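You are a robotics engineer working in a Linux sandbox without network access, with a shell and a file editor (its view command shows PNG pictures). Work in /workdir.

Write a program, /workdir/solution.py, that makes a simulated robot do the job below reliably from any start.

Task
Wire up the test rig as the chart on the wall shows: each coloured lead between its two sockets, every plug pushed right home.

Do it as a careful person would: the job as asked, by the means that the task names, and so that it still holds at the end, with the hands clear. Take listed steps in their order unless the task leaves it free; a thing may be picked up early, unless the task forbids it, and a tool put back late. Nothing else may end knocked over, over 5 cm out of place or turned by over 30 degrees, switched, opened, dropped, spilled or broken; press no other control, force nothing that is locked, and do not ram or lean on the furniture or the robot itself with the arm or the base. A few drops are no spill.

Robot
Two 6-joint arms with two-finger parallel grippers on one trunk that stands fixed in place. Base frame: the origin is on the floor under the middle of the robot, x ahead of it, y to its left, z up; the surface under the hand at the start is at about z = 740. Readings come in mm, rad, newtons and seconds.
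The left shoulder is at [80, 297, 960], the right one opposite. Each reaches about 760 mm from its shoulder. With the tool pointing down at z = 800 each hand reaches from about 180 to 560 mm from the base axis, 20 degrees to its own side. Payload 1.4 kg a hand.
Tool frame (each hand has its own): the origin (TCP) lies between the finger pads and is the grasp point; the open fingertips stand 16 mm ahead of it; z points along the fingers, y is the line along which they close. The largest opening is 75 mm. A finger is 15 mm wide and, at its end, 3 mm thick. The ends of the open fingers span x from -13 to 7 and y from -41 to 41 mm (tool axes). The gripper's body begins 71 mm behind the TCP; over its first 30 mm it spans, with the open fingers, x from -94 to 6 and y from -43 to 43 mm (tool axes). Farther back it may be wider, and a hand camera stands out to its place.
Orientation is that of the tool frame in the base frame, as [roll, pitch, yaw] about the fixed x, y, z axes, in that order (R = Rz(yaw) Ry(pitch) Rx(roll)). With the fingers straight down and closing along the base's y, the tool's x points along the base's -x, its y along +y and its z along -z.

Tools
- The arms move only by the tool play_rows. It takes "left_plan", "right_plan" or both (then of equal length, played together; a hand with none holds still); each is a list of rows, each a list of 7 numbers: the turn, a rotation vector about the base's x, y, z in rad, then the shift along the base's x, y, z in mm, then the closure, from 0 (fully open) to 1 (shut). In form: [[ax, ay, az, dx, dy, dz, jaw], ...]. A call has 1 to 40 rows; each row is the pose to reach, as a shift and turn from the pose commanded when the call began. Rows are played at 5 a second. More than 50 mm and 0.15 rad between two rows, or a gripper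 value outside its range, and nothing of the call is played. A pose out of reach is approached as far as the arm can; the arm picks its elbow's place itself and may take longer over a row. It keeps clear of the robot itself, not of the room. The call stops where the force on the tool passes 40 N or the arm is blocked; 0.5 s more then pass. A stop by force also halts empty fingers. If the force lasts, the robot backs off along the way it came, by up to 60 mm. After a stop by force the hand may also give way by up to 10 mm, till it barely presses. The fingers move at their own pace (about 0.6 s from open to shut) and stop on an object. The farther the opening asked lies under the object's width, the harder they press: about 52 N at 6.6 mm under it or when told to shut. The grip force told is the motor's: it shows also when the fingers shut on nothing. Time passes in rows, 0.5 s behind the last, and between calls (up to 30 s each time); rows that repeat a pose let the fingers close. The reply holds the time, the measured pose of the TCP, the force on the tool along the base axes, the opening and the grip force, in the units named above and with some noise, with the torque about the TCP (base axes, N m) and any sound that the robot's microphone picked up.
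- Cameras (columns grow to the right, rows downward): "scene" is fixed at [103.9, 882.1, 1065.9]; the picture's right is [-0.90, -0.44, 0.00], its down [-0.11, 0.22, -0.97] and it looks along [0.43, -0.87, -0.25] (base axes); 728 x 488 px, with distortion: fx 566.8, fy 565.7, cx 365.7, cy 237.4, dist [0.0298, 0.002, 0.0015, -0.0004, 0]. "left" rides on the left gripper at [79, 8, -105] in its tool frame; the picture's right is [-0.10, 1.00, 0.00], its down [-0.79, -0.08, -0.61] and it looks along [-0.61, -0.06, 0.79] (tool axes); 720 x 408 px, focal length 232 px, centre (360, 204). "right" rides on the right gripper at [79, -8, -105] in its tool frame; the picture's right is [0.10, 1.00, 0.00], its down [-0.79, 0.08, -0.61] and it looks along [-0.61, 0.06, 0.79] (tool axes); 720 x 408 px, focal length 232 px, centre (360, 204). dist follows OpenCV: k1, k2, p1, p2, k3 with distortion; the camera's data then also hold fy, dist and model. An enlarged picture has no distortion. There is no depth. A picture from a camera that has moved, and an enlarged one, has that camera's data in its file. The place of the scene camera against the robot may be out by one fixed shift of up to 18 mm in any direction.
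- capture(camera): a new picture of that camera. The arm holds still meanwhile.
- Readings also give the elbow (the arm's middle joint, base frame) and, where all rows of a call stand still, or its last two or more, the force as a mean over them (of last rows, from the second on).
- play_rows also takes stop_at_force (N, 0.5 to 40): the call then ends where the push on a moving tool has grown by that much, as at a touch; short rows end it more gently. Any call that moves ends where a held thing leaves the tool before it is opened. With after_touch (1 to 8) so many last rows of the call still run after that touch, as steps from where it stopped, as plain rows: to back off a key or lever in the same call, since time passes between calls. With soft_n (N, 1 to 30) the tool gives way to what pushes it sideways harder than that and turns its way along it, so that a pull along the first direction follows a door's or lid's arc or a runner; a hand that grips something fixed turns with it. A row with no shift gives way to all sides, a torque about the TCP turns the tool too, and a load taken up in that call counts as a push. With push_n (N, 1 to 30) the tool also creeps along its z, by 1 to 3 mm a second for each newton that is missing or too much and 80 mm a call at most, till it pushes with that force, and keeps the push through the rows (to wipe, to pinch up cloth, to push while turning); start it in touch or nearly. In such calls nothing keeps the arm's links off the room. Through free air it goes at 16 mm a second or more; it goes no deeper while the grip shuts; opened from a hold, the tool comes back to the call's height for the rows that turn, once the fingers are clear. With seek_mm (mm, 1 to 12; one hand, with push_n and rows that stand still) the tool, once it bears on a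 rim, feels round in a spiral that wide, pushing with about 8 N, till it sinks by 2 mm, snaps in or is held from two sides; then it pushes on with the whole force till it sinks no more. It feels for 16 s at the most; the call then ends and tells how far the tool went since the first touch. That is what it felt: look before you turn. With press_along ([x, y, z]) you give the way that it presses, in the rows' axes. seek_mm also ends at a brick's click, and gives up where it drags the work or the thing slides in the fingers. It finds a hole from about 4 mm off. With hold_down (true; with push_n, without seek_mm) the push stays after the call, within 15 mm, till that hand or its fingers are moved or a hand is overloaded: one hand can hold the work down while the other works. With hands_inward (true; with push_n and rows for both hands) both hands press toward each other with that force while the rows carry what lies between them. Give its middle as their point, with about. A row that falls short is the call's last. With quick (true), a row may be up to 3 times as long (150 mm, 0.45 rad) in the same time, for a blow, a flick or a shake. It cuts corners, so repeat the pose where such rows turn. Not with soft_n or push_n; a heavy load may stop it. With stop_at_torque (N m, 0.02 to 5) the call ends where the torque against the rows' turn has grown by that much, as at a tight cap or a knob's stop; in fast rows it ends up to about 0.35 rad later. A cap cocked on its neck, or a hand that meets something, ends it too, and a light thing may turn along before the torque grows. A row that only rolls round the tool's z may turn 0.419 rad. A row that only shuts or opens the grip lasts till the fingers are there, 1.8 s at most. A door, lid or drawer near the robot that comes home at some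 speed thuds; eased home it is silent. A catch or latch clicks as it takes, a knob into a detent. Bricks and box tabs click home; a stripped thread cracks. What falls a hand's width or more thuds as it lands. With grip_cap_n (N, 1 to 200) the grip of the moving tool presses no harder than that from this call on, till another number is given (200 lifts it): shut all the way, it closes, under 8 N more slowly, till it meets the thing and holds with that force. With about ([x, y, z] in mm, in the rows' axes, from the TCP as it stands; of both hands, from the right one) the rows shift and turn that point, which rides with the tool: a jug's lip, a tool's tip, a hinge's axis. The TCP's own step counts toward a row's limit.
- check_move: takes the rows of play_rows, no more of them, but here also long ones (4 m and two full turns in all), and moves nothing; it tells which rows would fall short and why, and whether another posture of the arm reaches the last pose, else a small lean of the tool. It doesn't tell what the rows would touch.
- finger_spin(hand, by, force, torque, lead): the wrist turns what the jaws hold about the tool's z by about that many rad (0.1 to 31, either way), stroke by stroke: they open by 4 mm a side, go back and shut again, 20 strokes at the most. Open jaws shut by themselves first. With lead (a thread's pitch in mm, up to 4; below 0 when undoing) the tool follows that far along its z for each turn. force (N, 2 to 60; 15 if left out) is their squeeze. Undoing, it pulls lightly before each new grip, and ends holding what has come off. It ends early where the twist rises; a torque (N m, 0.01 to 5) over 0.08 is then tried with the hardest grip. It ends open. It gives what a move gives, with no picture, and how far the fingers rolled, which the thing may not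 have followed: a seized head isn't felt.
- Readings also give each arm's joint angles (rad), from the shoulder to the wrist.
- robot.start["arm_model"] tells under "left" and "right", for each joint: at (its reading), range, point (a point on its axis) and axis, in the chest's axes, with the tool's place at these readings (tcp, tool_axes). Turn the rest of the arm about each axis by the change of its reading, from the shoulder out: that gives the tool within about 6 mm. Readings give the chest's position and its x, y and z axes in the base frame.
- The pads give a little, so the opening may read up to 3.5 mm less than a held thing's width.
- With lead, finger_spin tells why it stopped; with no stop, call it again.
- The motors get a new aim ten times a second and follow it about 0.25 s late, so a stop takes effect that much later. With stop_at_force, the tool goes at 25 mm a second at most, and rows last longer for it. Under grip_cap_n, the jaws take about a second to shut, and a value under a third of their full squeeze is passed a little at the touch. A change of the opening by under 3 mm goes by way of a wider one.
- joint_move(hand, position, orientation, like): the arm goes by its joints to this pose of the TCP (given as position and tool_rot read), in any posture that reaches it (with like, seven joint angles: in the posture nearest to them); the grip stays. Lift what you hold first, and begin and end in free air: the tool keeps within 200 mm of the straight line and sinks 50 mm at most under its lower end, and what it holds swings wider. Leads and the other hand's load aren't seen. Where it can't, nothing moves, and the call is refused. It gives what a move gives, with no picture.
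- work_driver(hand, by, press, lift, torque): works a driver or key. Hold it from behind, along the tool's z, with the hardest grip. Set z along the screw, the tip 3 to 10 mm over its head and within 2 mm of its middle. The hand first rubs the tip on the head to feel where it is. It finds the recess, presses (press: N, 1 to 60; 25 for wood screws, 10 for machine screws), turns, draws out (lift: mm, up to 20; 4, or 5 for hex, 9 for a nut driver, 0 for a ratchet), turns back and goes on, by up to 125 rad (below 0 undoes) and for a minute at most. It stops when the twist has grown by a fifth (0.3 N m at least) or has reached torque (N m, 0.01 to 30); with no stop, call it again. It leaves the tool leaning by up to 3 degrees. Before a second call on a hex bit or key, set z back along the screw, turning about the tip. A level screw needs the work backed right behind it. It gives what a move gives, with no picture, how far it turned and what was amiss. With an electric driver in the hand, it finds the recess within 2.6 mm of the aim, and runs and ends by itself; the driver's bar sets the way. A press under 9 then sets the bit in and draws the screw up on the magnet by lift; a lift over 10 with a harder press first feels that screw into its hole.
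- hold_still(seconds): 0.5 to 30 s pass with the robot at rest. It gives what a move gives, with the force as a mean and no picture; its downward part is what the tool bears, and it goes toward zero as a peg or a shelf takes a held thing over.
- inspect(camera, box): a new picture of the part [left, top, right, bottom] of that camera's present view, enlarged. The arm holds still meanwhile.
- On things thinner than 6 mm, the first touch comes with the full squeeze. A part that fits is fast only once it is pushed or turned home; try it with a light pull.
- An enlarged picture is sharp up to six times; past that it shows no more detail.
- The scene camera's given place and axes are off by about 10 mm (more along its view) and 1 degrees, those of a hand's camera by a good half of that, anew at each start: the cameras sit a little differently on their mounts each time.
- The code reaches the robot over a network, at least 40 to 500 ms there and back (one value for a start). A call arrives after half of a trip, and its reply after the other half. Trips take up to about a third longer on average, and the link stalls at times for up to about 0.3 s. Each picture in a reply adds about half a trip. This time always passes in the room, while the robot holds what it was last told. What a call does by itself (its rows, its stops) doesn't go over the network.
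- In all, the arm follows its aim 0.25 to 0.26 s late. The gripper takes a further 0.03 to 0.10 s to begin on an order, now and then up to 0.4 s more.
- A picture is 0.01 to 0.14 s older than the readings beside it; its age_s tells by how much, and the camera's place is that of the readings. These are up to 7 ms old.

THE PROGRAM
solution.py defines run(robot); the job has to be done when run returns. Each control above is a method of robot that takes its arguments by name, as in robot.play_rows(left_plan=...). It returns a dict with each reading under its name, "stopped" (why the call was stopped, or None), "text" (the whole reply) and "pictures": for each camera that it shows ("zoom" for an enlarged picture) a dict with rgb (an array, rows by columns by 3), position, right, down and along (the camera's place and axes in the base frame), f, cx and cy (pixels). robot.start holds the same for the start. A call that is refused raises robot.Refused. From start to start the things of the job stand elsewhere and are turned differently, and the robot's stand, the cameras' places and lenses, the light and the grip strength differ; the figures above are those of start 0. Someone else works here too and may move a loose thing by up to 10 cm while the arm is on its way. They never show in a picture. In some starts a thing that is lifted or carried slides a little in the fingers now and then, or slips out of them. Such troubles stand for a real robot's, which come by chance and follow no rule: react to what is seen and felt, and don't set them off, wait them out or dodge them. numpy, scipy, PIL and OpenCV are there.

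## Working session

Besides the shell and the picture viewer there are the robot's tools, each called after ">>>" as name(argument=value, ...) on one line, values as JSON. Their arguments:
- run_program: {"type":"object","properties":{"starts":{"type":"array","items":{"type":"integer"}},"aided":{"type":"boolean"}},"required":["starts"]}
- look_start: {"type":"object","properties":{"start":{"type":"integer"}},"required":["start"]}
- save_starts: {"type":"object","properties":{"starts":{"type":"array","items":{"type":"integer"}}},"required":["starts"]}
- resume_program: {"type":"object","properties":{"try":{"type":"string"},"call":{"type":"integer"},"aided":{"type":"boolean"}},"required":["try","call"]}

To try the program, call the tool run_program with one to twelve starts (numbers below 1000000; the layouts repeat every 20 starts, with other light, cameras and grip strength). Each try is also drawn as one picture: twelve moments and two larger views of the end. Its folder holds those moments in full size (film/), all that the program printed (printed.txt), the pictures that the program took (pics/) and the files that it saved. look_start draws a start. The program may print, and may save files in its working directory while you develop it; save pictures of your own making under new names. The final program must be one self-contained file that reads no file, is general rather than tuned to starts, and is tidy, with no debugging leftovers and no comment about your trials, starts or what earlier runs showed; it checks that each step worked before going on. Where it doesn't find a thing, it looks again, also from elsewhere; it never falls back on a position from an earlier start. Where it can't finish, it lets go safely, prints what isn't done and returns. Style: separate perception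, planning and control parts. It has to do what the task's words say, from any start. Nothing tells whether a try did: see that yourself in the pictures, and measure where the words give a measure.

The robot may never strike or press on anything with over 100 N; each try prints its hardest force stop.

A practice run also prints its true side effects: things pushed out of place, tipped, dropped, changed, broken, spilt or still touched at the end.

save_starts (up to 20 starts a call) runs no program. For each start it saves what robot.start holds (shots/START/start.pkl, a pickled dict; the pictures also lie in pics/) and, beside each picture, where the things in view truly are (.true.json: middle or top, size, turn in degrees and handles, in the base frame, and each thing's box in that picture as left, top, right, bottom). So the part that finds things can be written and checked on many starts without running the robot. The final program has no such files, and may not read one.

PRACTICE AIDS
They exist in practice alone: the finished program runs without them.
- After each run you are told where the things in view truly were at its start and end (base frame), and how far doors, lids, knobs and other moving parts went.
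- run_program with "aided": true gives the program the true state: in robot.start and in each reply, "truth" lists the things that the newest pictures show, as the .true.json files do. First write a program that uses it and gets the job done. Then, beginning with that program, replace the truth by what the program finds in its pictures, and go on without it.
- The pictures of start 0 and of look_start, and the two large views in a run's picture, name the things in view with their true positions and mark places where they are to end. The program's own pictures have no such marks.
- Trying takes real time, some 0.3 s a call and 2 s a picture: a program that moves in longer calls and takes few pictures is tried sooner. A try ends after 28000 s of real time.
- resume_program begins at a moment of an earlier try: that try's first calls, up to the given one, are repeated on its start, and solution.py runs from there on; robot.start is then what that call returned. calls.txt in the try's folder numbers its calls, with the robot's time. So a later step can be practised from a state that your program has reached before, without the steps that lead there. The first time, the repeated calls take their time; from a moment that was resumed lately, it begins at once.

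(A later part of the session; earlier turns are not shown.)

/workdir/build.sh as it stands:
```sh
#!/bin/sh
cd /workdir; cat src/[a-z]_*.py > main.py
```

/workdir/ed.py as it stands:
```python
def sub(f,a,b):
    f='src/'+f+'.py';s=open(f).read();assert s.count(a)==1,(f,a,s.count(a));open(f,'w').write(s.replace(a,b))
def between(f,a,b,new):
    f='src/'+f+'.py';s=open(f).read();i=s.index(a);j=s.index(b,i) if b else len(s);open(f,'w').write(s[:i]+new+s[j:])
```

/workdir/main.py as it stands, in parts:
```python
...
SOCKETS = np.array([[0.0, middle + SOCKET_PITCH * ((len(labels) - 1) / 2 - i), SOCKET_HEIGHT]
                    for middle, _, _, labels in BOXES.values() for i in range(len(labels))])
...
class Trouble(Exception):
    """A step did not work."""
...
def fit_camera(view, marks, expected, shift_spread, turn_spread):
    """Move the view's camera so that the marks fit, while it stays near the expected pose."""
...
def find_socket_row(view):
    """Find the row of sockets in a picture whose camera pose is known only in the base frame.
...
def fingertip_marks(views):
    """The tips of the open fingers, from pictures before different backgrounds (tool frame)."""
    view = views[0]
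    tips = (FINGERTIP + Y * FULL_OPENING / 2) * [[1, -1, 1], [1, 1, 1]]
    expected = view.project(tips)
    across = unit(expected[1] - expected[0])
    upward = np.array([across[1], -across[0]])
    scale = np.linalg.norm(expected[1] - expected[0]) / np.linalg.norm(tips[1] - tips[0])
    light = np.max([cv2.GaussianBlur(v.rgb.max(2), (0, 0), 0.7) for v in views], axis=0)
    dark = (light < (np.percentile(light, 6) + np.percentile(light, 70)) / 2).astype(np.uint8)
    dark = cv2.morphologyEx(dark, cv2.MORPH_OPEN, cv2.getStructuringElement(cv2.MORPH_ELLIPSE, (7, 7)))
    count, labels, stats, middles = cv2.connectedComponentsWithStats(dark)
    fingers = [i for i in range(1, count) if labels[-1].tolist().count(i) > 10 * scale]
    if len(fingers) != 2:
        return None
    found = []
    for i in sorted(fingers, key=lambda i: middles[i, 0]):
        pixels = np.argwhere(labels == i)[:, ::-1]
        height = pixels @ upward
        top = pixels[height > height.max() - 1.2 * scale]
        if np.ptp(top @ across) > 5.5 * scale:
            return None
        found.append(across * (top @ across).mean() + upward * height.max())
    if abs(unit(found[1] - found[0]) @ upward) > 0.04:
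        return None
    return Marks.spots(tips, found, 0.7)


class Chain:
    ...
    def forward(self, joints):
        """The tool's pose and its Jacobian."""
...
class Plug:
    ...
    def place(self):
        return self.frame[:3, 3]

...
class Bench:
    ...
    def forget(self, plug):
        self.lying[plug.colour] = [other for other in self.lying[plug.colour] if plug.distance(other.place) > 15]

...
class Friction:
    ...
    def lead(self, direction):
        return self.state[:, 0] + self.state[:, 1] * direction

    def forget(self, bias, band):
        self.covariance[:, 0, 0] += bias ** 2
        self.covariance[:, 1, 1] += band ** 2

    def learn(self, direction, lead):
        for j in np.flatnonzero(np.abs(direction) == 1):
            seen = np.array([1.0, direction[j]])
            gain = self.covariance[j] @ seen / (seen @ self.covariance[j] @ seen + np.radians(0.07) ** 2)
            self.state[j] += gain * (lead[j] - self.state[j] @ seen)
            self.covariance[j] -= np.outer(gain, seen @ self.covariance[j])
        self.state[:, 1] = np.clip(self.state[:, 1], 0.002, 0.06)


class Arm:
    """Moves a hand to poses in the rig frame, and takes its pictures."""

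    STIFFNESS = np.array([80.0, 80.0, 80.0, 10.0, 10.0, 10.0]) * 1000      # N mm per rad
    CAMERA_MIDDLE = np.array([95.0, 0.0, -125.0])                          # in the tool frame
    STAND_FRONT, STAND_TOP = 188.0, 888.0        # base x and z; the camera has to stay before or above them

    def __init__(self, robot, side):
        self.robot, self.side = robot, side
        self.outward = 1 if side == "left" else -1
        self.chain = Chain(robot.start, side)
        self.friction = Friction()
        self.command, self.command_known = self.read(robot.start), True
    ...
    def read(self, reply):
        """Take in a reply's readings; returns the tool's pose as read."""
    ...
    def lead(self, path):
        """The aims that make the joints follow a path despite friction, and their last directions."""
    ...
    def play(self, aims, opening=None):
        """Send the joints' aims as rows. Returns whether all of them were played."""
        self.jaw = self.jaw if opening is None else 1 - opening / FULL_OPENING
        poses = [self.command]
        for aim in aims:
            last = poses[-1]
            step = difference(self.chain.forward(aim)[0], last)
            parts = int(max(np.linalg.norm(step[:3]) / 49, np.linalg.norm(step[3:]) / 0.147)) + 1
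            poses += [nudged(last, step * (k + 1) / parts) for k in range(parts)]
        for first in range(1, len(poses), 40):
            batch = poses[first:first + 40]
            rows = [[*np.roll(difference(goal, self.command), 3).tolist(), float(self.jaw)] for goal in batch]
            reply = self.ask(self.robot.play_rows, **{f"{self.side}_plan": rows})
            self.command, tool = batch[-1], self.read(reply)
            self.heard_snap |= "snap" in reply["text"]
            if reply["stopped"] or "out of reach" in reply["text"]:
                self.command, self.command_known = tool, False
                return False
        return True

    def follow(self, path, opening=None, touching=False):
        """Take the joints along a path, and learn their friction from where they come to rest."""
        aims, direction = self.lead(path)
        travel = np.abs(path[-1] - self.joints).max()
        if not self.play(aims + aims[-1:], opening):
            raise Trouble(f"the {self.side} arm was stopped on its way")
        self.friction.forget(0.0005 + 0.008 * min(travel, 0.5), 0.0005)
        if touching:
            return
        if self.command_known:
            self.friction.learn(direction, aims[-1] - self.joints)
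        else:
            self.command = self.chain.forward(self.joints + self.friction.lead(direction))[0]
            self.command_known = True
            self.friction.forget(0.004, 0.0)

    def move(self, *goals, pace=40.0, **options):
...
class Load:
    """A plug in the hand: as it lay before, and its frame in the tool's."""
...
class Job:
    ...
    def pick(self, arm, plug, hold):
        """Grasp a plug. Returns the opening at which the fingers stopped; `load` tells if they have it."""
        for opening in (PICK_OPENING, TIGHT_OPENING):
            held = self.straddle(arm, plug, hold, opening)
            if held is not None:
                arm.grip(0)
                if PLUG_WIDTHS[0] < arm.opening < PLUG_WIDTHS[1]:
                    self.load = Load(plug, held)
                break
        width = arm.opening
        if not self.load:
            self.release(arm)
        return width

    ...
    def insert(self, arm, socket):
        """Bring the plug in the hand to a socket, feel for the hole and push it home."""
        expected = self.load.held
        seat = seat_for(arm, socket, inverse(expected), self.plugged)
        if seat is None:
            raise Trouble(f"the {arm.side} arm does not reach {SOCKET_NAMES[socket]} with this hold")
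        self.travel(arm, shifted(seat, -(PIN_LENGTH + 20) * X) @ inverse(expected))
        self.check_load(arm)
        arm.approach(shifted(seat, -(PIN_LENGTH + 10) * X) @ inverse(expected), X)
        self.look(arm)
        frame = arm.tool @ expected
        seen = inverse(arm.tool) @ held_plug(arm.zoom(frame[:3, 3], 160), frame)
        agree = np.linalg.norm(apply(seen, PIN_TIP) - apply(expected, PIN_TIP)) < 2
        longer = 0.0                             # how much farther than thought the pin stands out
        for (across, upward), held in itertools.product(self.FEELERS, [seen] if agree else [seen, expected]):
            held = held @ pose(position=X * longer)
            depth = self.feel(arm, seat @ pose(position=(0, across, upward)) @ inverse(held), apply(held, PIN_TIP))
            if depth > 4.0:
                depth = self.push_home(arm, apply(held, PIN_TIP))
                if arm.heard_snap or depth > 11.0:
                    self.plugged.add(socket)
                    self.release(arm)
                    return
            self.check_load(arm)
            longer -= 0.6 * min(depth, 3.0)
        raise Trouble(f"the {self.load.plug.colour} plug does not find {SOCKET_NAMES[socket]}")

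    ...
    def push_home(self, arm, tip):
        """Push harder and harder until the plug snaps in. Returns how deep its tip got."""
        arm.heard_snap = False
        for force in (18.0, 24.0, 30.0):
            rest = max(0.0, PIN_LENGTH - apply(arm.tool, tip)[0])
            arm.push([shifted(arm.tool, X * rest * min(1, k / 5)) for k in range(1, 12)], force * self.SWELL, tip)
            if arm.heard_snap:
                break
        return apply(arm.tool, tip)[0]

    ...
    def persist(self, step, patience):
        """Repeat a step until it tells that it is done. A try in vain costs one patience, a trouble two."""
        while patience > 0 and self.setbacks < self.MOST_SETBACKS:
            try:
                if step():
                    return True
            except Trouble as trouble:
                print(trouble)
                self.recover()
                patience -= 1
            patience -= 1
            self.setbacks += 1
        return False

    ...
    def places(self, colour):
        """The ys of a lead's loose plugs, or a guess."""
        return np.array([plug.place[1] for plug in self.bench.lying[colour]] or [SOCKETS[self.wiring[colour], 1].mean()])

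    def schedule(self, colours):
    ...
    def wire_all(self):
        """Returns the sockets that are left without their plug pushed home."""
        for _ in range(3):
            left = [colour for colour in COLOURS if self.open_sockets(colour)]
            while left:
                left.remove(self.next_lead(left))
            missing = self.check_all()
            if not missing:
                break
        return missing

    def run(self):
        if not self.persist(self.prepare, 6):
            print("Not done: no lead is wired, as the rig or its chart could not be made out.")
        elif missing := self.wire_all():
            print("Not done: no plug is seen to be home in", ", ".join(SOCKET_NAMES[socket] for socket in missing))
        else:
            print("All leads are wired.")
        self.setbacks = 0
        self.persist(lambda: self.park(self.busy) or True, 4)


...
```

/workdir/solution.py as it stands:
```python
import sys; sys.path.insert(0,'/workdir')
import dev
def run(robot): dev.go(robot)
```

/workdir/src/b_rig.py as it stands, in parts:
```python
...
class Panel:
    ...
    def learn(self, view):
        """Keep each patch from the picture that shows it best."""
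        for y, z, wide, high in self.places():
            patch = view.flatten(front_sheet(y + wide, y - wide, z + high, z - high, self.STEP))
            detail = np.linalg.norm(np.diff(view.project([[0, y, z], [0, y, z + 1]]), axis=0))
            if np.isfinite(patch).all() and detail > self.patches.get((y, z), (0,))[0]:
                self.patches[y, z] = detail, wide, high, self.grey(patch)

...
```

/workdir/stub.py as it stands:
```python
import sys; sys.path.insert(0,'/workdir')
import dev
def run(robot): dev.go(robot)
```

View /workdir/v/m.png

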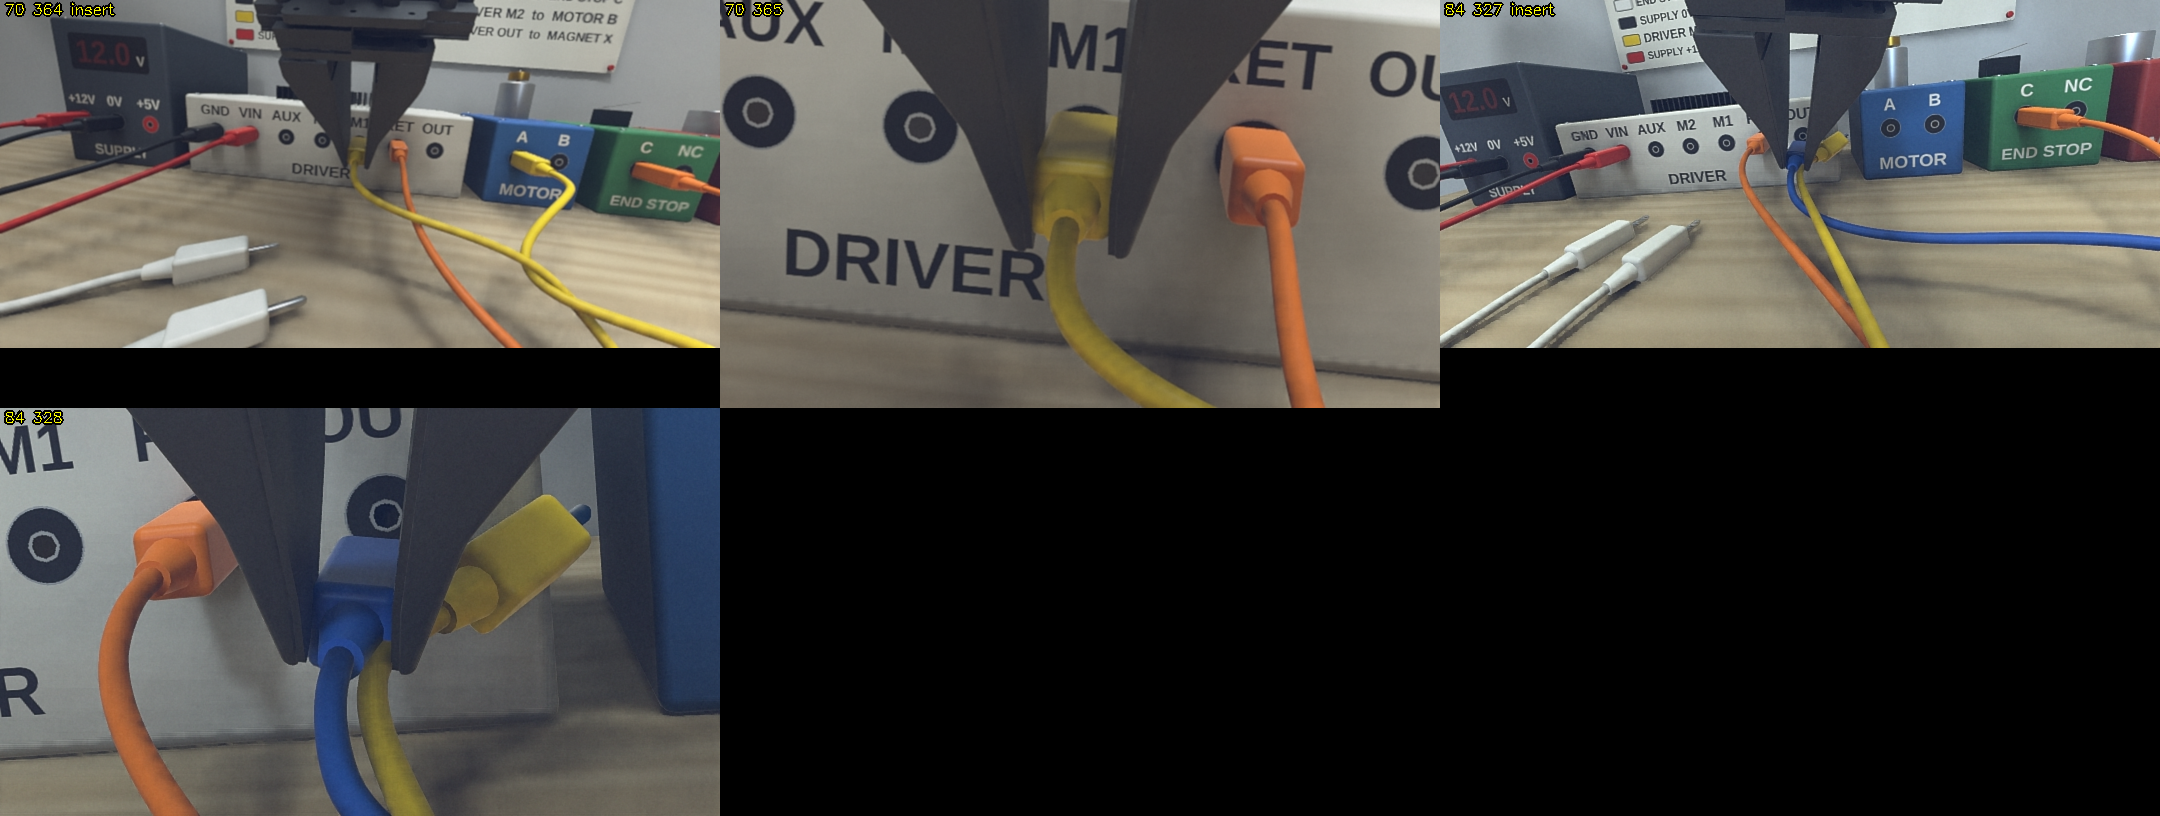

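```bash
cd /workdir && cp -r src bak/src6 && cat ed.py && python3 - <<'E'
from ed import *
sub('h_arm','''        self.state[:, 1] = np.clip(self.state[:, 1], 0.002, 0.06)''','''        self.state = np.clip(self.state, (-0.08, 0.002), (0.08, 0.06))''')
sub('h_arm','''    CAMERA_MIDDLE =''','''    MOST_LAG = 0.12                                                        # rad; more means an outside force
    CAMERA_MIDDLE =''')
sub('h_arm','''        for aim in aims:
            last = poses[-1]
''','''        for aim in np.clip(aims, *(self.chain.limits + (0.01, -0.01)).T):
            last = poses[-1]
''')
sub('h_arm','''        if self.command_known:
            self.friction.learn(direction, aims[-1] - self.joints)
        else:
            self.command = self.chain.forward(self.joints + self.friction.lead(direction))[0]
            self.command_known = True
            self.friction.forget(0.004, 0.0)
''','''        if not self.command_known:
            self.command = self.chain.forward(self.joints + self.friction.lead(direction))[0]
            self.command_known = True
            self.friction.forget(0.004, 0.0)
        elif np.abs(aims[-1] - self.joints).max() < self.MOST_LAG:
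            self.friction.learn(direction, aims[-1] - self.joints)
        else:
            raise Trouble(f"something holds the {self.side} hand back")
''')
sub('m_job','''        arm.heard_snap = False
        for force in (18.0''','''        for force in (18.0''')
sub('m_job','''                    self.load = Load(plug, held)
''','''                    self.load, arm.heard_snap = Load(plug, held), False
''')
sub('m_job','''            if depth > 4.0:
''','''            if depth > 4.0 or arm.heard_snap:
''')
sub('m_job','''        while patience > 0 and self.setbacks < self.MOST_SETBACKS:''','''        while patience > 0:''')
sub('m_job','''            while left:
''','''            while left and self.setbacks < self.MOST_SETBACKS:
''')
sub('m_job','''        self.setbacks = 0
        self.persist(lambda: self.park''','''        self.persist(lambda: self.park''')
sub('m_job','''        return np.array([plug.place[1] for plug in self.bench.lying[colour]] or [SOCKETS[self.wiring[colour], 1].mean()])
''','''        ys = [plug.place[1] for plug in self.bench.lying[colour]]
        return np.array(ys or [SOCKETS[self.wiring[colour], 1].mean()])
''')
E
./build.sh; cat src/b_rig.py src/f_chart.py
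```

```text
def sub(f,a,b):
    f='src/'+f+'.py';s=open(f).read();assert s.count(a)==1,(f,a,s.count(a));open(f,'w').write(s.replace(a,b))
def between(f,a,b,new):
    f='src/'+f+'.py';s=open(f).read();i=s.index(a);j=s.index(b,i) if b else len(s);open(f,'w').write(s[:i]+new+s[j:])
# ----------------------------------------------------------------------------------------------
# Perception: pictures and the rig
# ----------------------------------------------------------------------------------------------

@dataclass
class Sheet:
    """A flat grid of sample points: rows run along `down`, columns along `across`."""
    origin: np.ndarray
    down: np.ndarray
    across: np.ndarray
    shape: tuple

    def point(self, row, column):
        return self.origin + np.multiply.outer(row, self.down) + np.multiply.outer(column, self.across)

    def cell(self, points):
        offset = np.asarray(points) - self.origin
        return np.stack([offset @ axis / (axis @ axis) for axis in (self.down, self.across)], -1)


def front_sheet(left, right, top, bottom, step, x=0.0):
    """Part of an upright plane, as seen from the robot."""
    shape = round((top - bottom) / step) + 1, round((left - right) / step) + 1
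    return Sheet(np.array([x, left, top]), -step * Z, -step * Y, shape)


class View:
    """A picture together with the pose of its camera."""

    def __init__(self, picture, camera):
        self.rgb = np.asarray(picture["rgb"], np.float32)
        self.lens = np.array([[picture["f"], 0, picture["cx"] - 0.5],
                              [0, picture["f"], picture["cy"] - 0.5], [0, 0, 1]])
        self.camera = camera
        self.hidden = np.zeros(self.rgb.shape[:2], bool)

    @property
    def eye(self):
        return self.camera[:3, 3]

    def project(self, points, camera=None):
        camera = self.camera if camera is None else camera
        local = (np.asarray(points, float) - camera[:3, 3]) @ camera[:3, :3] @ self.lens.T
        return local[..., :2] / np.maximum(local[..., 2:], 1e-3)

    def ray(self, pixels):
        pixels = np.asarray(pixels, float)
        flat = (pixels - self.lens[:2, 2]) / self.lens[0, 0]
        return np.concatenate([flat, np.ones_like(flat[..., :1])], -1) @ self.camera[:3, :3].T

    def hit(self, pixels, axis, level):
        """Where the pixels' rays meet the plane on which that coordinate has that level."""
        ray = self.ray(pixels)
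        return self.eye + ray * ((level - self.eye[axis]) / ray[..., axis])[..., None]

    def sample(self, pixels, image=None):
        """The colours at these pixels; NaN where the picture does not show them."""
        image = self.rgb if image is None else image
        spots = np.clip(pixels, -9, 9999).astype(np.float32).reshape(-1, pixels.shape[-2], 2)
        values = cv2.remap(image, spots, None, cv2.INTER_LINEAR, borderMode=cv2.BORDER_REPLICATE)
        blind = cv2.remap(self.hidden.astype(np.uint8), spots, None, cv2.INTER_NEAREST, borderValue=1)
        values[blind > 0] = np.nan
        return values.reshape(pixels.shape[:-1] + image.shape[2:])

    def flatten(self, sheet):
        """The picture as it lies on a sheet."""
        return self.sample(self.project(sheet.point(*np.indices(sheet.shape))))


def peak(scores):
    """The place of the highest score, finer than a cell, and that score."""
    place = np.array(np.unravel_index(np.argmax(scores), scores.shape))
    best, fine = scores[tuple(place)], place.astype(float)
    for axis, step in enumerate(np.eye(scores.ndim, dtype=int)):
        if not 0 < place[axis] < scores.shape[axis] - 1:
            return fine, -1.0
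        before, after = scores[tuple(place - step)], scores[tuple(place + step)]
        fine[axis] += 0.5 * (before - after) / min(before + after - 2 * best, -1e-9)
    return fine, float(best)


@dataclass
class Marks:
    """Known points and where a picture shows them. Each counts along its `ways` (pixel axes)."""
    points: np.ndarray
    pixels: np.ndarray
    ways: np.ndarray

    @classmethod
    def spots(cls, points, pixels, spread):
        points, pixels = np.reshape(points, (-1, 3)), np.reshape(pixels, (-1, 2))
        return cls(points.repeat(2, 0), pixels.repeat(2, 0), np.tile(np.eye(2), (len(points), 1)) / spread)

    def __add__(self, other):
        return Marks(*(np.concatenate(pair) for pair in zip(vars(self).values(), vars(other).values())))

    def misses(self, view, camera=None):
        return ((view.project(self.points, camera) - self.pixels) * self.ways).sum(1)


def robust(misses):
    """Misses rescaled so that far-off ones count little in a least-squares fit."""
    return np.sign(misses) * np.sqrt(4 * np.log1p(misses ** 2 / 4))


def fit_camera(view, marks, expected, shift_spread, turn_spread):
    """Move the view's camera so that the marks fit, while it stays near the expected pose."""
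    spread = np.repeat([shift_spread, turn_spread], 3)

    def misses(step):
        return np.r_[robust(marks.misses(view, nudged(expected, step * spread))), step]

    found = least_squares(misses, difference(view.camera, expected) / spread, method="lm", max_nfev=200)
    view.camera = nudged(expected, found.x * spread)


def find_socket_row(view):
    """Find the row of sockets in a picture whose camera pose is known only in the base frame.

    Returns the marks of the sockets seen, or None.
    """
    light = np.log(view.rgb.max(2) + 15)
    dark = cv2.GaussianBlur(light, (0, 0), 5.5) - cv2.GaussianBlur(light, (0, 0), 2.8)
    rows, columns = np.nonzero((dark == cv2.dilate(dark, np.ones((7, 7)))) & (dark > 0.03) & ~view.hidden)
    blobs = np.c_[columns, rows].astype(float)
    level = view.hit(blobs, 0, 540.0)[:, 2] - BENCH_Z
    blobs = blobs[(view.ray(blobs)[:, 0] > 0) & (level > -80) & (level < 150)]
    if len(blobs) < 8:
        return None
    empty = np.ones(light.shape, np.uint8)
    empty[blobs[:, 1].astype(int), blobs[:, 0].astype(int)] = 0
    nearness = np.exp(-cv2.distanceTransform(empty, cv2.DIST_L2, 5) ** 2 / 12)
    smooth = np.log(cv2.GaussianBlur(view.rgb, (0, 0), 1.5) + 10)
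    leading = [np.clip(smooth[..., c] - np.delete(smooth, c, 2).max(2), -0.2, 0.2) * 10 for c in (2, 1, 0)]
    places = np.r_[SOCKETS[:, 1], [BOXES[box][0] for box in ("MOTOR", "END STOP", "MAGNET")]]
    first, second = (blobs[i.ravel()] for i in np.indices((len(blobs),) * 2))
    gap = first - second
    likely = (gap[:, 0] > 100) & (np.abs(gap[:, 1]) < 0.45 * gap[:, 0])
    first, second = first[likely], second[likely]
    if not len(first):
        return None
    best, found = 0.0, None
    for (i, j), depth_ratio in itertools.product([(3, 14), (5, 15), (6, 13), (9, 14), (3, 10)],
                                                 np.linspace(-0.4, 0.4, 17)):
        share = (places - places[j]) / (places[i] - places[j])
        share = share * (1 + depth_ratio) / (1 + depth_ratio * share)
        pixels = second[:, None] + share[:, None] * (first - second)[:, None]
        u, v = (np.clip(np.rint(pixels[..., k]).astype(int), 0, light.shape[1 - k] - 1) for k in (0, 1))
        score = nearness[v[:, :16], u[:, :16]].sum(1) + sum(leading[k][v[:, 16 + k], u[:, 16 + k]] for k in range(3))
        if score.max() > best:
            best, found = score.max(), pixels[score.argmax(), :16]
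    if best < 10:
        return None
    distance = np.linalg.norm(found[:, None] - blobs, axis=2)
    seen = distance.min(1) < 4
    return Marks.spots(SOCKETS[seen], blobs[distance.argmin(1)[seen]], 1.0)


def ring_marks(view, reach=4.0, step=0.25):
    """The middles of the sockets' rings."""
    size = round((RING_RADIUS + 2) / step)
    radius = np.hypot(*(np.indices((2 * size + 1,) * 2) - size)) * step
    outside = (radius > RING_RADIUS) * (radius < RING_RADIUS + 2)
    inside = (radius < RING_RADIUS) * (radius > RING_RADIUS - 2)
    kernel = (outside / outside.sum() - inside / inside.sum()).astype(np.float32)
    half = size * step + reach
    points, pixels = [], []
    for socket in SOCKETS:
        sheet = front_sheet(socket[1] + half, socket[1] - half, socket[2] + half, socket[2] - half, step)
        patch = view.flatten(sheet)
        if np.isnan(patch).any():
            continue
        contrast = np.linalg.norm([cv2.matchTemplate(patch[..., c].copy(), kernel, cv2.TM_CCORR) for c in range(3)],
                                  axis=0)
        place, score = peak(contrast)
        if score > 0.15 * patch.mean():
            points.append(socket)
            pixels.append(view.project(sheet.point(*(place + size))))
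    return Marks.spots(points, pixels, 0.15 * np.sqrt(view.lens[0, 0] / 232))


def edge_marks(view, reach=3.0, step=0.25):
    """Points on the outlines of the boxes' fronts."""
    points, normals = [], []
    for middle, width, height, _ in BOXES.values():
        for side in (-1, 1):
            for z in np.arange(10, height - 5, 9):
                points.append([EDGE_DEPTH, middle + side * width / 2, z])
                normals.append(Y)
        for y in np.arange(8, width - 5, 15):
            points += [[EDGE_DEPTH, middle - width / 2 + y, z] for z in (FOOT, height)]
            normals += [Z, Z]
    points, normals = np.array(points, float), np.array(normals)
    offsets = np.arange(-reach, reach + step, step)
    along = np.cross(normals, X)
    profiles = sum(view.sample(view.project((points + shift * along)[:, None] + offsets[:, None] * normals[:, None]))
                   for shift in (-2, -1, 0, 1, 2))
    slopes = np.linalg.norm(ndimage.gaussian_filter1d(np.log(profiles / 5 + 20), 2, axis=1, order=1), axis=2)
    keep, found = [], []
    for i, slope in enumerate(slopes):
        if np.isfinite(slope).all():
            place, score = peak(slope)
            if score > 0.01:
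                keep.append(i)
                found.append(points[i] + normals[i] * (place[0] * step - reach))
    points, found = points[keep], np.reshape(found, (-1, 3))
    tangent = unit(view.project(points + along[keep]) - view.project(points))
    return Marks(points, view.project(found), tangent[:, ::-1] * [1, -1] / (0.8 * view.lens[0, 0] / 232))


class Panel:
    """The print on the boxes' fronts, remembered in order to find the rig in later pictures."""

    STEP = 0.5

    def __init__(self):
        self.patches = {}                        # (y, z) -> (pixels per mm, half width, half height, picture)

    @staticmethod
    def places():
        """(y, z, half width, half height) of the rings and labels."""
        for _, y, z in SOCKETS:
            yield y, z, 9.0, 9.0
            yield y, z + 17.0, 13.0, 7.5
        for middle, _, _, _ in BOXES.values():
            for shift in (-14.0, 14.0):
                yield middle + shift, 15.0, 14.0, 7.5

    @staticmethod
    def grey(patch):
        return patch @ np.float32([0.3, 0.5, 0.2])

    def learn(self, view):
        """Keep each patch from the picture that shows it best."""
        for y, z, wide, high in self.places():
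            patch = view.flatten(front_sheet(y + wide, y - wide, z + high, z - high, self.STEP))
            detail = np.linalg.norm(np.diff(view.project([[0, y, z], [0, y, z + 1]]), axis=0))
            if np.isfinite(patch).all() and detail > self.patches.get((y, z), (0,))[0]:
                self.patches[y, z] = detail, wide, high, self.grey(patch)

    def marks(self, view, reach):
        """Where the picture shows the patches, searched for within reach of where they should be."""
        points, pixels = [], []
        for (y, z), (learnt, wide, high, patch) in self.patches.items():
            sheet = front_sheet(y + wide + reach, y - wide - reach, z + high + reach, z - high - reach, self.STEP)
            middle = view.project([[0, y, z], [0, y, z + 1]])
            detail = np.linalg.norm(middle[1] - middle[0])
            if np.isnan(view.sample(middle)).any() or not 0.3 < detail < 30:
                continue
            seen = self.grey(view.flatten(sheet))
            blind = np.isnan(seen)
            seen[blind] = np.nanmean(seen)
            soft = 0.3 / self.STEP
            seen = cv2.GaussianBlur(seen, (0, 0), np.hypot(soft, 0.7 / learnt / self.STEP))
            known = cv2.GaussianBlur(patch, (0, 0), np.hypot(soft, 0.7 / detail / self.STEP))
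            place, score = peak(cv2.matchTemplate(seen, known, cv2.TM_CCOEFF_NORMED))
            row, column = np.rint(place).astype(int)
            if score > 0.85 and blind[row:row + patch.shape[0], column:column + patch.shape[1]].mean() < 0.03:
                points.append([0, y, z])
                pixels.append(view.project(sheet.point(*(place + (np.array(patch.shape) - 1) / 2))))
        return Marks.spots(points, pixels, 0.25 * np.sqrt(view.lens[0, 0] / 232))


# ----------------------------------------------------------------------------------------------
# Perception: the chart
# ----------------------------------------------------------------------------------------------

WALL = front_sheet(320.0, -460.0, 500.0, 200.0, 1.0, x=140.0)
INK_HUES = {"red": 355.0, "orange": 24.0, "yellow": 50.0, "green": 140.0, "blue": 218.0}


def chart_dots(chart):
    """Row and column of the dots that stand for the sockets, in the rig's order, or None."""
    radius = np.hypot(*(np.indices((15, 15)) - 7))
    ring, disc = (radius > 5) & (radius < 7), radius < 3.5
    light = np.log(chart.mean(2) + 20)
    contrast = cv2.filter2D(np.nan_to_num(light, nan=np.nanmean(light)), -1, ring / ring.sum() - disc / disc.sum())
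    near = cv2.dilate(np.minimum(contrast, 0.15), np.ones((5, 7)))
    box_numbers = [number for number, box in enumerate(BOXES.values()) for _ in box[3]]
    places = np.arange(len(SOCKETS)) + box_numbers
    best, dots = 0.0, None
    for pitch, slope in itertools.product(np.arange(21.0, 27.0, 0.15), np.arange(-0.04, 0.041, 0.005)):
        offsets = np.rint(np.outer(places * pitch, [slope, 1])).astype(int)
        offsets -= offsets.min(0)
        rows, columns = near.shape - offsets.max(0)
        score = sum(near[r:r + rows, c:c + columns] for r, c in offsets)
        score += 0.1 * sum(contrast[r:r + rows, c:c + columns] for r, c in offsets)
        if score.max() > best:
            best, dots = score.max(), offsets + np.unravel_index(score.argmax(), score.shape)
    if dots is None or dots.min() < 12 or (near[tuple(dots.T)] > 0.08).sum() < len(dots) - 2:
        return None
    return np.array([dot - 3 + np.unravel_index(contrast[dot[0] - 3:dot[0] + 4, dot[1] - 3:dot[1] + 4].argmax(), (7, 7))
                     for dot in dots])


def ink(profile):
    """The colour of the wire in the middle of a profile across it, or None if there is none."""
    paper = np.median(np.r_[profile[:4], profile[-4:]], axis=0)
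    wire = profile[len(profile) // 2 - 3:len(profile) // 2 + 4].mean(0) / paper
    if np.ptp(wire) > 0.1:
        hue = cv2.cvtColor(np.float32([[wire]]), cv2.COLOR_RGB2HSV)[0, 0, 0]
        return min(INK_HUES, key=lambda name: abs(wrap(np.radians(hue - INK_HUES[name]))))
    return "black" if wire.mean() < 0.72 else "white" if wire.mean() < 0.955 else None


def read_chart(view):
    """For each lead's colour, the numbers of its two sockets; None if the chart can't be read."""
    chart = view.flatten(WALL)
    dots = chart_dots(chart) if np.isfinite(chart).any() else None
    if dots is None:
        return None
    wiring = {}
    for socket, (row, column) in enumerate(dots):
        patch = chart[row + 17:row + 22, column - 11:column + 12]
        if patch.shape[:2] != (5, 23) or np.isnan(patch).any():
            return None
        wiring.setdefault(ink(patch.mean(0)), []).append(socket)
    wiring.pop(None, None)
    return wiring if all(len(wiring.get(colour, ())) == 2 for colour in COLOURS) else None
```

```bash
cd /workdir && cat > dead.py <<'E'
import ast,collections,re
s=open('main.py').read();t=ast.parse(s)
use=collections.Counter()
for n in ast.walk(t):
    if isinstance(n,ast.Name) and isinstance(n.ctx,ast.Load): use[n.id]+=1
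    if isinstance(n,ast.Attribute) and isinstance(n.ctx,ast.Load): use[n.attr]+=1
for n in ast.walk(t):
    if isinstance(n,(ast.FunctionDef,ast.ClassDef)) and not use[n.name] and not n.name.startswith('__'): print('unused def',n.name)
    if isinstance(n,ast.Attribute) and isinstance(n.ctx,ast.Store) and not use[n.attr]: print('unused attr',n.attr)
    if isinstance(n,ast.Name) and isinstance(n.ctx,ast.Store) and n.id.isupper() and not use[n.id]: print('unused const',n.id)
    if isinstance(n,(ast.Import,ast.ImportFrom)):
        for a in n.names:
            if not use[a.asname or a.name]: print('unused import',a.name)
    if isinstance(n,ast.FunctionDef):
        loads={m.id for m in ast.walk(n) if isinstance(m,ast.Name) and isinstance(m.ctx,ast.Load)}
        st={m.id for m in ast.walk(n) if isinstance(m,ast.Name) and isinstance(m.ctx,ast.Store)}|{a.arg for a in n.args.args}
        for v in st-loads-{'_','self','cls'}: print('unused local',n.name,v)
for i,l in enumerate(s.split('\n')):
    if len(l)>120: print('long',i+1)
E
python3 dead.py
```

```text
unused def fit_camera
unused local fingertip_marks stats
unused local push aim
```

```bash
cd /workdir && python3 - <<'E'
from ed import *
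between('b_rig','def fit_camera(','def find_socket_row(','')
sub('c_hand','count, labels, stats, middles','count, labels, _, middles')
sub('m_job','''            if not missing:
                break
''','''            if not missing or self.setbacks >= self.MOST_SETBACKS:
                break
''')
E
./build.sh; python3 dead.py; python3 -c "import main"; cmp stub.py solution.py
```

```text
unused local push aim
```

>>> run_program(starts=[137,159,134,130,124,132,179,157])

```text
start 137: the program ran to its end; ended at 1089 s after 607 calls; force stops 0; side effects: none; picture: runs/025_start137/film.png
truly, at the start (base frame, mm): green test lead middle [271.0, 380.0, 742.0]; green test plug middle [383.0, 381.0, 746.0], turned -100.0 degrees; green test plug middle [376.0, 340.0, 746.0], turned -100.0 degrees; red test lead middle [273.0, 255.0, 742.0]; red test plug middle [381.0, 286.0, 746.0], turned -85.0 degrees; red test plug middle [384.0, 244.0, 746.0], turned -85.0 degrees; white test lead middle [298.0, 162.0, 742.0]; white test plug middle [400.0, 207.0, 746.0], turned -73.0 degrees; white test plug middle [410.0, 168.0, 746.0], turned -78.0 degrees; black test lead middle [261.0, 82.0, 754.0]; black test plug middle [363.0, 111.0, 746.0], turned -179.0 degrees; black test plug middle [372.0, 85.0, 746.0], turned 156.0 degrees; orange test lead middle [312.0, 56.0, 743.0]; orange test plug middle [423.0, 52.0, 746.0], turned -103.0 degrees; orange test plug middle [415.0, 11.0, 746.0], turned -106.0 degrees; yellow test lead middle [258.0, -65.0, 742.0]
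truly, at the end (base frame, mm): green test lead middle [405.0, 90.0, 766.0]; green test plug middle [486.0, -8.0, 782.0], turned -90.0 degrees; green test plug middle [486.0, 188.0, 782.0], turned -90.0 degrees; red test lead middle [384.0, 331.0, 764.0]; red test plug middle [486.0, 410.0, 782.0], turned -89.0 degrees; red test plug middle [486.0, 252.0, 782.0], turned -90.0 degrees; white test lead middle [387.0, -149.0, 764.0]; white test plug middle [486.0, -196.0, 782.0], turned -90.0 degrees; white test plug middle [486.0, -102.0, 782.0], turned -90.0 degrees; black test lead middle [400.0, 298.0, 773.0]; black test plug middle [486.0, 378.0, 782.0], turned -89.0 degrees; black test plug middle [486.0, 284.0, 782.0], turned -94.0 degrees; orange test lead middle [389.0, 31.0, 763.0]; orange test plug middle [486.0, 124.0, 782.0], turned -89.0 degrees; orange test plug middle [486.0, -70.0, 782.0], turned -90.0 degrees; yellow test lead middle [391.0, 89.0, 769.0]
All leads are wired.

start 159: the program ran to its end; ended at 1462 s after 670 calls; force stops 0; side effects: none; picture: runs/025_start159/film.png
truly, at the start (base frame, mm): green test lead middle [315.0, 310.0, 744.0]; green test plug middle [385.0, 392.0, 746.0], turned -58.0 degrees; green test plug middle [418.0, 365.0, 746.0], turned -53.0 degrees; red test lead middle [327.0, 285.0, 745.0]; red test plug middle [429.0, 302.0, 746.0], turned -97.0 degrees; red test plug middle [444.0, 260.0, 746.0], turned -95.0 degrees; white test lead middle [311.0, 217.0, 742.0]; white test plug middle [423.0, 206.0, 746.0], turned -106.0 degrees; white test plug middle [411.0, 166.0, 746.0], turned -106.0 degrees; black test lead middle [335.0, 58.0, 743.0]; black test plug middle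 [435.0, 112.0, 746.0], turned -73.0 degrees; black test plug middle [444.0, 71.0, 746.0], turned -73.0 degrees; orange test lead middle [318.0, 6.0, 743.0]; orange test plug middle [424.0, 35.0, 746.0], turned -83.0 degrees; orange test plug middle [430.0, -5.0, 746.0], turned -87.0 degrees; yellow test lead middle [250.0, -110.0, 742.0]
truly, at the end (base frame, mm): green test lead middle [428.0, 136.0, 777.0]; green test plug middle [486.0, -7.0, 782.0], turned -92.0 degrees; green test plug middle [486.0, 188.0, 782.0], turned -91.0 degrees; red test lead middle [426.0, 282.0, 778.0]; red test plug middle [486.0, 409.0, 782.0], turned -88.0 degrees; red test plug middle [486.0, 252.0, 782.0], turned -90.0 degrees; white test lead middle [387.0, -148.0, 763.0]; white test plug middle [486.0, -196.0, 782.0], turned -90.0 degrees; white test plug middle [486.0, -102.0, 782.0], turned -90.0 degrees; black test lead middle [427.0, 276.0, 779.0]; black test plug middle [486.0, 284.0, 782.0], turned -90.0 degrees; black test plug middle [486.0, 378.0, 782.0], turned 5.0 degrees; orange test lead middle [390.0, 25.0, 762.0]; orange test plug middle [486.0, 123.0, 782.0], turned -89.0 degrees; orange test plug middle [486.0, -70.0, 782.0], turned -90.0 degrees; yellow test lead middle [392.0, 90.0, 766.0]
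All leads are wired.

start 134: the program ran to its end; ended at 1107 s after 627 calls; force stops 0; side effects: none; picture: runs/025_start134/film.png
truly, at the start (base frame, mm): green test lead middle [287.0, 401.0, 742.0]; green test plug middle [397.0, 418.0, 746.0], turned -92.0 degrees; green test plug middle [396.0, 376.0, 746.0], turned -92.0 degrees; red test lead middle [373.0, 364.0, 743.0]; red test plug middle [484.0, 365.0, 746.0], turned -100.0 degrees; red test plug middle [477.0, 324.0, 746.0], turned -100.0 degrees; white test lead middle [391.0, 286.0, 742.0]; white test plug middle [500.0, 261.0, 746.0], turned -114.0 degrees; white test plug middle [483.0, 222.0, 746.0], turned -114.0 degrees; black test lead middle [329.0, 141.0, 742.0]; black test plug middle [436.0, 174.0, 746.0], turned -84.0 degrees; black test plug middle [440.0, 132.0, 746.0], turned -84.0 degrees; orange test lead middle [350.0, 44.0, 742.0]; orange test plug middle [460.0, 64.0, 746.0], turned -90.0 degrees; orange test plug middle [459.0, 22.0, 746.0], turned -90.0 degrees; yellow test lead middle [290.0, -62.0, 742.0]
truly, at the end (base frame, mm): green test lead middle [459.0, 174.0, 775.0]; green test plug middle [536.0, 42.0, 782.0], turned -91.0 degrees; green test plug middle [536.0, 238.0, 782.0], turned -90.0 degrees; red test lead middle [449.0, 346.0, 781.0]; red test plug middle [536.0, 459.0, 782.0], turned -89.0 degrees; red test plug middle [536.0, 302.0, 782.0], turned -90.0 degrees; white test lead middle [437.0, -100.0, 762.0]; white test plug middle [536.0, -146.0, 782.0], turned -91.0 degrees; white test plug middle [536.0, -52.0, 782.0], turned -90.0 degrees; black test lead middle [438.0, 379.0, 762.0]; black test plug middle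 [536.0, 334.0, 782.0], turned -90.0 degrees; black test plug middle [536.0, 428.0, 782.0], turned -90.0 degrees; orange test lead middle [440.0, 77.0, 764.0]; orange test plug middle [536.0, 174.0, 782.0], turned -90.0 degrees; orange test plug middle [536.0, -20.0, 782.0], turned -90.0 degrees; yellow test lead middle [433.0, 141.0, 761.0]
All leads are wired.

start 130: the program ran to its end; ended at 1383 s after 763 calls; force stops 0; side effects: none; picture: runs/025_start130/film.png
truly, at the start (base frame, mm): green test lead middle [381.0, 298.0, 742.0]; green test plug middle [486.0, 337.0, 746.0], turned -80.0 degrees; green test plug middle [493.0, 295.0, 746.0], turned -80.0 degrees; red test lead middle [337.0, 150.0, 743.0]; red test plug middle [428.0, 209.0, 746.0], turned -75.0 degrees; red test plug middle [450.0, 171.0, 746.0], turned -68.0 degrees; white test lead middle [327.0, 121.0, 745.0]; white test plug middle [439.0, 107.0, 746.0], turned -106.0 degrees; white test plug middle [424.0, 68.0, 746.0], turned -105.0 degrees; black test lead middle [314.0, -16.0, 742.0]; black test plug middle [418.0, 26.0, 746.0], turned -79.0 degrees; black test plug middle [426.0, -16.0, 746.0], turned -79.0 degrees; orange test lead middle [325.0, -109.0, 744.0]; orange test plug middle [426.0, -59.0, 746.0], turned -75.0 degrees; orange test plug middle [435.0, -100.0, 746.0], turned -75.0 degrees; yellow test lead middle [288.0, -168.0, 743.0]
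truly, at the end (base frame, mm): green test lead middle [455.0, -11.0, 767.0]; green test plug middle [536.0, -108.0, 782.0], turned -90.0 degrees; green test plug middle [536.0, 88.0, 782.0], turned -90.0 degrees; red test lead middle [436.0, 224.0, 762.0]; red test plug middle [536.0, 310.0, 782.0], turned -90.0 degrees; red test plug middle [536.0, 152.0, 782.0], turned -90.0 degrees; white test lead middle [438.0, -250.0, 765.0]; white test plug middle [536.0, -296.0, 782.0], turned -90.0 degrees; white test plug middle [536.0, -202.0, 782.0], turned -90.0 degrees; black test lead middle [438.0, 223.0, 765.0]; black test plug middle [536.0, 184.0, 782.0], turned -90.0 degrees; black test plug middle [536.0, 278.0, 782.0], turned -90.0 degrees; orange test lead middle [467.0, -108.0, 778.0]; orange test plug middle [535.0, 24.0, 782.0], turned -89.0 degrees; orange test plug middle [536.0, -170.0, 782.0], turned -91.0 degrees; yellow test lead middle [484.0, -23.0, 776.0]
something holds the right hand back
All leads are wired.

start 124: the program ran to its end; ended at 961 s after 549 calls; force stops 0; side effects: none; picture: runs/025_start124/film.png
truly, at the start (base frame, mm): green test lead middle [368.0, 356.0, 743.0]; green test plug middle [476.0, 395.0, 746.0], turned -73.0 degrees; green test plug middle [472.0, 371.0, 746.0], turned -70.0 degrees; red test lead middle [357.0, 299.0, 742.0]; red test plug middle [463.0, 292.0, 746.0], turned -106.0 degrees; red test plug middle [467.0, 271.0, 746.0], turned -96.0 degrees; white test lead middle [359.0, 203.0, 742.0]; white test plug middle [471.0, 201.0, 746.0], turned -102.0 degrees; white test plug middle [462.0, 160.0, 746.0], turned -102.0 degrees; black test lead middle [376.0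, 101.0, 744.0]; black test plug middle [487.0, 115.0, 746.0], turned -96.0 degrees; black test plug middle [485.0, 73.0, 746.0], turned -95.0 degrees; orange test lead middle [390.0, 77.0, 744.0]; orange test plug middle [490.0, 27.0, 746.0], turned -125.0 degrees; orange test plug middle [465.0, -6.0, 746.0], turned -129.0 degrees; yellow test lead middle [350.0, -95.0, 742.0]
truly, at the end (base frame, mm): green test lead middle [456.0, 90.0, 766.0]; green test plug middle [536.0, -8.0, 782.0], turned -90.0 degrees; green test plug middle [536.0, 188.0, 782.0], turned -90.0 degrees; red test lead middle [434.0, 331.0, 763.0]; red test plug middle [536.0, 410.0, 782.0], turned -90.0 degrees; red test plug middle [536.0, 252.0, 782.0], turned -90.0 degrees; white test lead middle [437.0, -149.0, 764.0]; white test plug middle [536.0, -196.0, 782.0], turned -90.0 degrees; white test plug middle [536.0, -102.0, 782.0], turned -90.0 degrees; black test lead middle [437.0, 328.0, 765.0]; black test plug middle [536.0, 284.0, 782.0], turned -90.0 degrees; black test plug middle [536.0, 378.0, 782.0], turned -90.0 degrees; orange test lead middle [440.0, 26.0, 762.0]; orange test plug middle [536.0, 123.0, 782.0], turned -88.0 degrees; orange test plug middle [536.0, -70.0, 782.0], turned -90.0 degrees; yellow test lead middle [442.0, 90.0, 769.0]
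All leads are wired.

start 132: the program ran to its end; ended at 1052 s after 522 calls; force stops 0; side effects: none; picture: runs/025_start132/film.png
truly, at the start (base frame, mm): green test lead middle [402.0, 233.0, 743.0]; green test plug middle [485.0, 309.0, 746.0], turned -59.0 degrees; green test plug middle [506.0, 273.0, 746.0], turned -59.0 degrees; red test lead middle [382.0, 183.0, 743.0]; red test plug middle [494.0, 188.0, 746.0], turned -96.0 degrees; red test plug middle [488.0, 148.0, 746.0], turned -98.0 degrees; white test lead middle [362.0, 53.0, 742.0]; white test plug middle [461.0, 105.0, 746.0], turned -73.0 degrees; white test plug middle [473.0, 65.0, 746.0], turned -78.0 degrees; black test lead middle [354.0, -21.0, 742.0]; black test plug middle [457.0, 6.0, 746.0], turned -85.0 degrees; black test plug middle [469.0, -23.0, 746.0], turned -89.0 degrees; orange test lead middle [343.0, -109.0, 742.0]; orange test plug middle [448.0, -71.0, 746.0], turned -81.0 degrees; orange test plug middle [455.0, -112.0, 746.0], turned -81.0 degrees; yellow test lead middle [316.0, -196.0, 742.0]
truly, at the end (base frame, mm): green test lead middle [484.0, 38.0, 780.0]; green test plug middle [536.0, -107.0, 782.0], turned -92.0 degrees; green test plug middle [536.0, 88.0, 782.0], turned -91.0 degrees; red test lead middle [474.0, 195.0, 781.0]; red test plug middle [536.0, 309.0, 782.0], turned -88.0 degrees; red test plug middle [536.0, 152.0, 782.0], turned -90.0 degrees; white test lead middle [437.0, -248.0, 764.0]; white test plug middle [536.0, -296.0, 782.0], turned -90.0 degrees; white test plug middle [536.0, -202.0, 782.0], turned -90.0 degrees; black test lead middle [447.0, 196.0, 777.0]; black test plug middle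 [536.0, 184.0, 782.0], turned -90.0 degrees; black test plug middle [536.0, 278.0, 782.0], turned -89.0 degrees; orange test lead middle [440.0, -73.0, 762.0]; orange test plug middle [536.0, 24.0, 782.0], turned -90.0 degrees; orange test plug middle [536.0, -170.0, 782.0], turned -90.0 degrees; yellow test lead middle [442.0, -10.0, 768.0]
All leads are wired.

start 179: the program ran to its end; ended at 1221 s after 709 calls; force stops 0; side effects: none; picture: runs/025_start179/film.png
truly, at the start (base frame, mm): green test lead middle [315.0, 310.0, 744.0]; green test plug middle [385.0, 392.0, 746.0], turned -58.0 degrees; green test plug middle [418.0, 365.0, 746.0], turned -53.0 degrees; red test lead middle [327.0, 285.0, 745.0]; red test plug middle [429.0, 302.0, 746.0], turned -97.0 degrees; red test plug middle [444.0, 260.0, 746.0], turned -95.0 degrees; white test lead middle [311.0, 217.0, 742.0]; white test plug middle [423.0, 206.0, 746.0], turned -106.0 degrees; white test plug middle [411.0, 166.0, 746.0], turned -106.0 degrees; black test lead middle [335.0, 58.0, 743.0]; black test plug middle [435.0, 112.0, 746.0], turned -73.0 degrees; black test plug middle [444.0, 71.0, 746.0], turned -73.0 degrees; orange test lead middle [318.0, 6.0, 743.0]; orange test plug middle [424.0, 35.0, 746.0], turned -83.0 degrees; orange test plug middle [430.0, -5.0, 746.0], turned -87.0 degrees; yellow test lead middle [250.0, -110.0, 742.0]
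truly, at the end (base frame, mm): green test lead middle [425.0, 133.0, 776.0]; green test plug middle [486.0, -7.0, 782.0], turned -92.0 degrees; green test plug middle [486.0, 188.0, 782.0], turned -90.0 degrees; red test lead middle [424.0, 283.0, 778.0]; red test plug middle [486.0, 409.0, 782.0], turned 88.0 degrees; red test plug middle [486.0, 252.0, 782.0], turned -90.0 degrees; white test lead middle [387.0, -148.0, 764.0]; white test plug middle [486.0, -196.0, 782.0], turned -90.0 degrees; white test plug middle [486.0, -102.0, 782.0], turned -90.0 degrees; black test lead middle [425.0, 277.0, 778.0]; black test plug middle [486.0, 284.0, 782.0], turned -90.0 degrees; black test plug middle [485.0, 378.0, 782.0], turned 61.0 degrees; orange test lead middle [403.0, 26.0, 766.0]; orange test plug middle [486.0, -70.0, 782.0], turned -90.0 degrees; orange test plug middle [486.0, 123.0, 782.0], turned -88.0 degrees; yellow test lead middle [393.0, 90.0, 766.0]
the green plug swerves off its way
All leads are wired.

start 157: the program ran to its end; ended at 1786 s after 852 calls; force stops 0; side effects: none; picture: runs/025_start157/film.png
truly, at the start (base frame, mm): green test lead middle [271.0, 380.0, 742.0]; green test plug middle [383.0, 381.0, 746.0], turned -100.0 degrees; green test plug middle [376.0, 340.0, 746.0], turned -100.0 degrees; red test lead middle [273.0, 255.0, 742.0]; red test plug middle [381.0, 286.0, 746.0], turned -85.0 degrees; red test plug middle [384.0, 244.0, 746.0], turned -85.0 degrees; white test lead middle [298.0, 162.0, 742.0]; white test plug middle [400.0, 207.0, 746.0], turned -73.0 degrees; white test plug middle [410.0, 168.0, 746.0], turned -78.0 degrees; black test lead middle [261.0, 82.0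, 754.0]; black test plug middle [363.0, 111.0, 746.0], turned -179.0 degrees; black test plug middle [372.0, 85.0, 746.0], turned 156.0 degrees; orange test lead middle [312.0, 56.0, 743.0]; orange test plug middle [423.0, 52.0, 746.0], turned -103.0 degrees; orange test plug middle [415.0, 11.0, 746.0], turned -106.0 degrees; yellow test lead middle [258.0, -65.0, 742.0]
truly, at the end (base frame, mm): green test lead middle [405.0, 91.0, 765.0]; green test plug middle [485.0, -8.0, 782.0], turned -90.0 degrees; green test plug middle [486.0, 188.0, 782.0], turned -90.0 degrees; red test lead middle [386.0, 329.0, 759.0]; red test plug middle [486.0, 410.0, 782.0], turned -90.0 degrees; red test plug middle [486.0, 252.0, 782.0], turned -89.0 degrees; white test lead middle [387.0, -149.0, 764.0]; white test plug middle [486.0, -196.0, 782.0], turned -90.0 degrees; white test plug middle [486.0, -102.0, 782.0], turned -90.0 degrees; black test lead middle [379.0, 330.0, 767.0]; black test plug middle [486.0, 284.0, 782.0], turned 45.0 degrees; black test plug middle [486.0, 378.0, 782.0], turned 90.0 degrees; orange test lead middle [404.0, 27.0, 766.0]; orange test plug middle [486.0, -70.0, 782.0], turned -90.0 degrees; orange test plug middle [486.0, 124.0, 782.0], turned -90.0 degrees; yellow test lead middle [391.0, 89.0, 767.0]
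the black plug does not find SUPPLY 0V
the black plug hangs among other leads
the black plug swerves off its way
All leads are wired.
```

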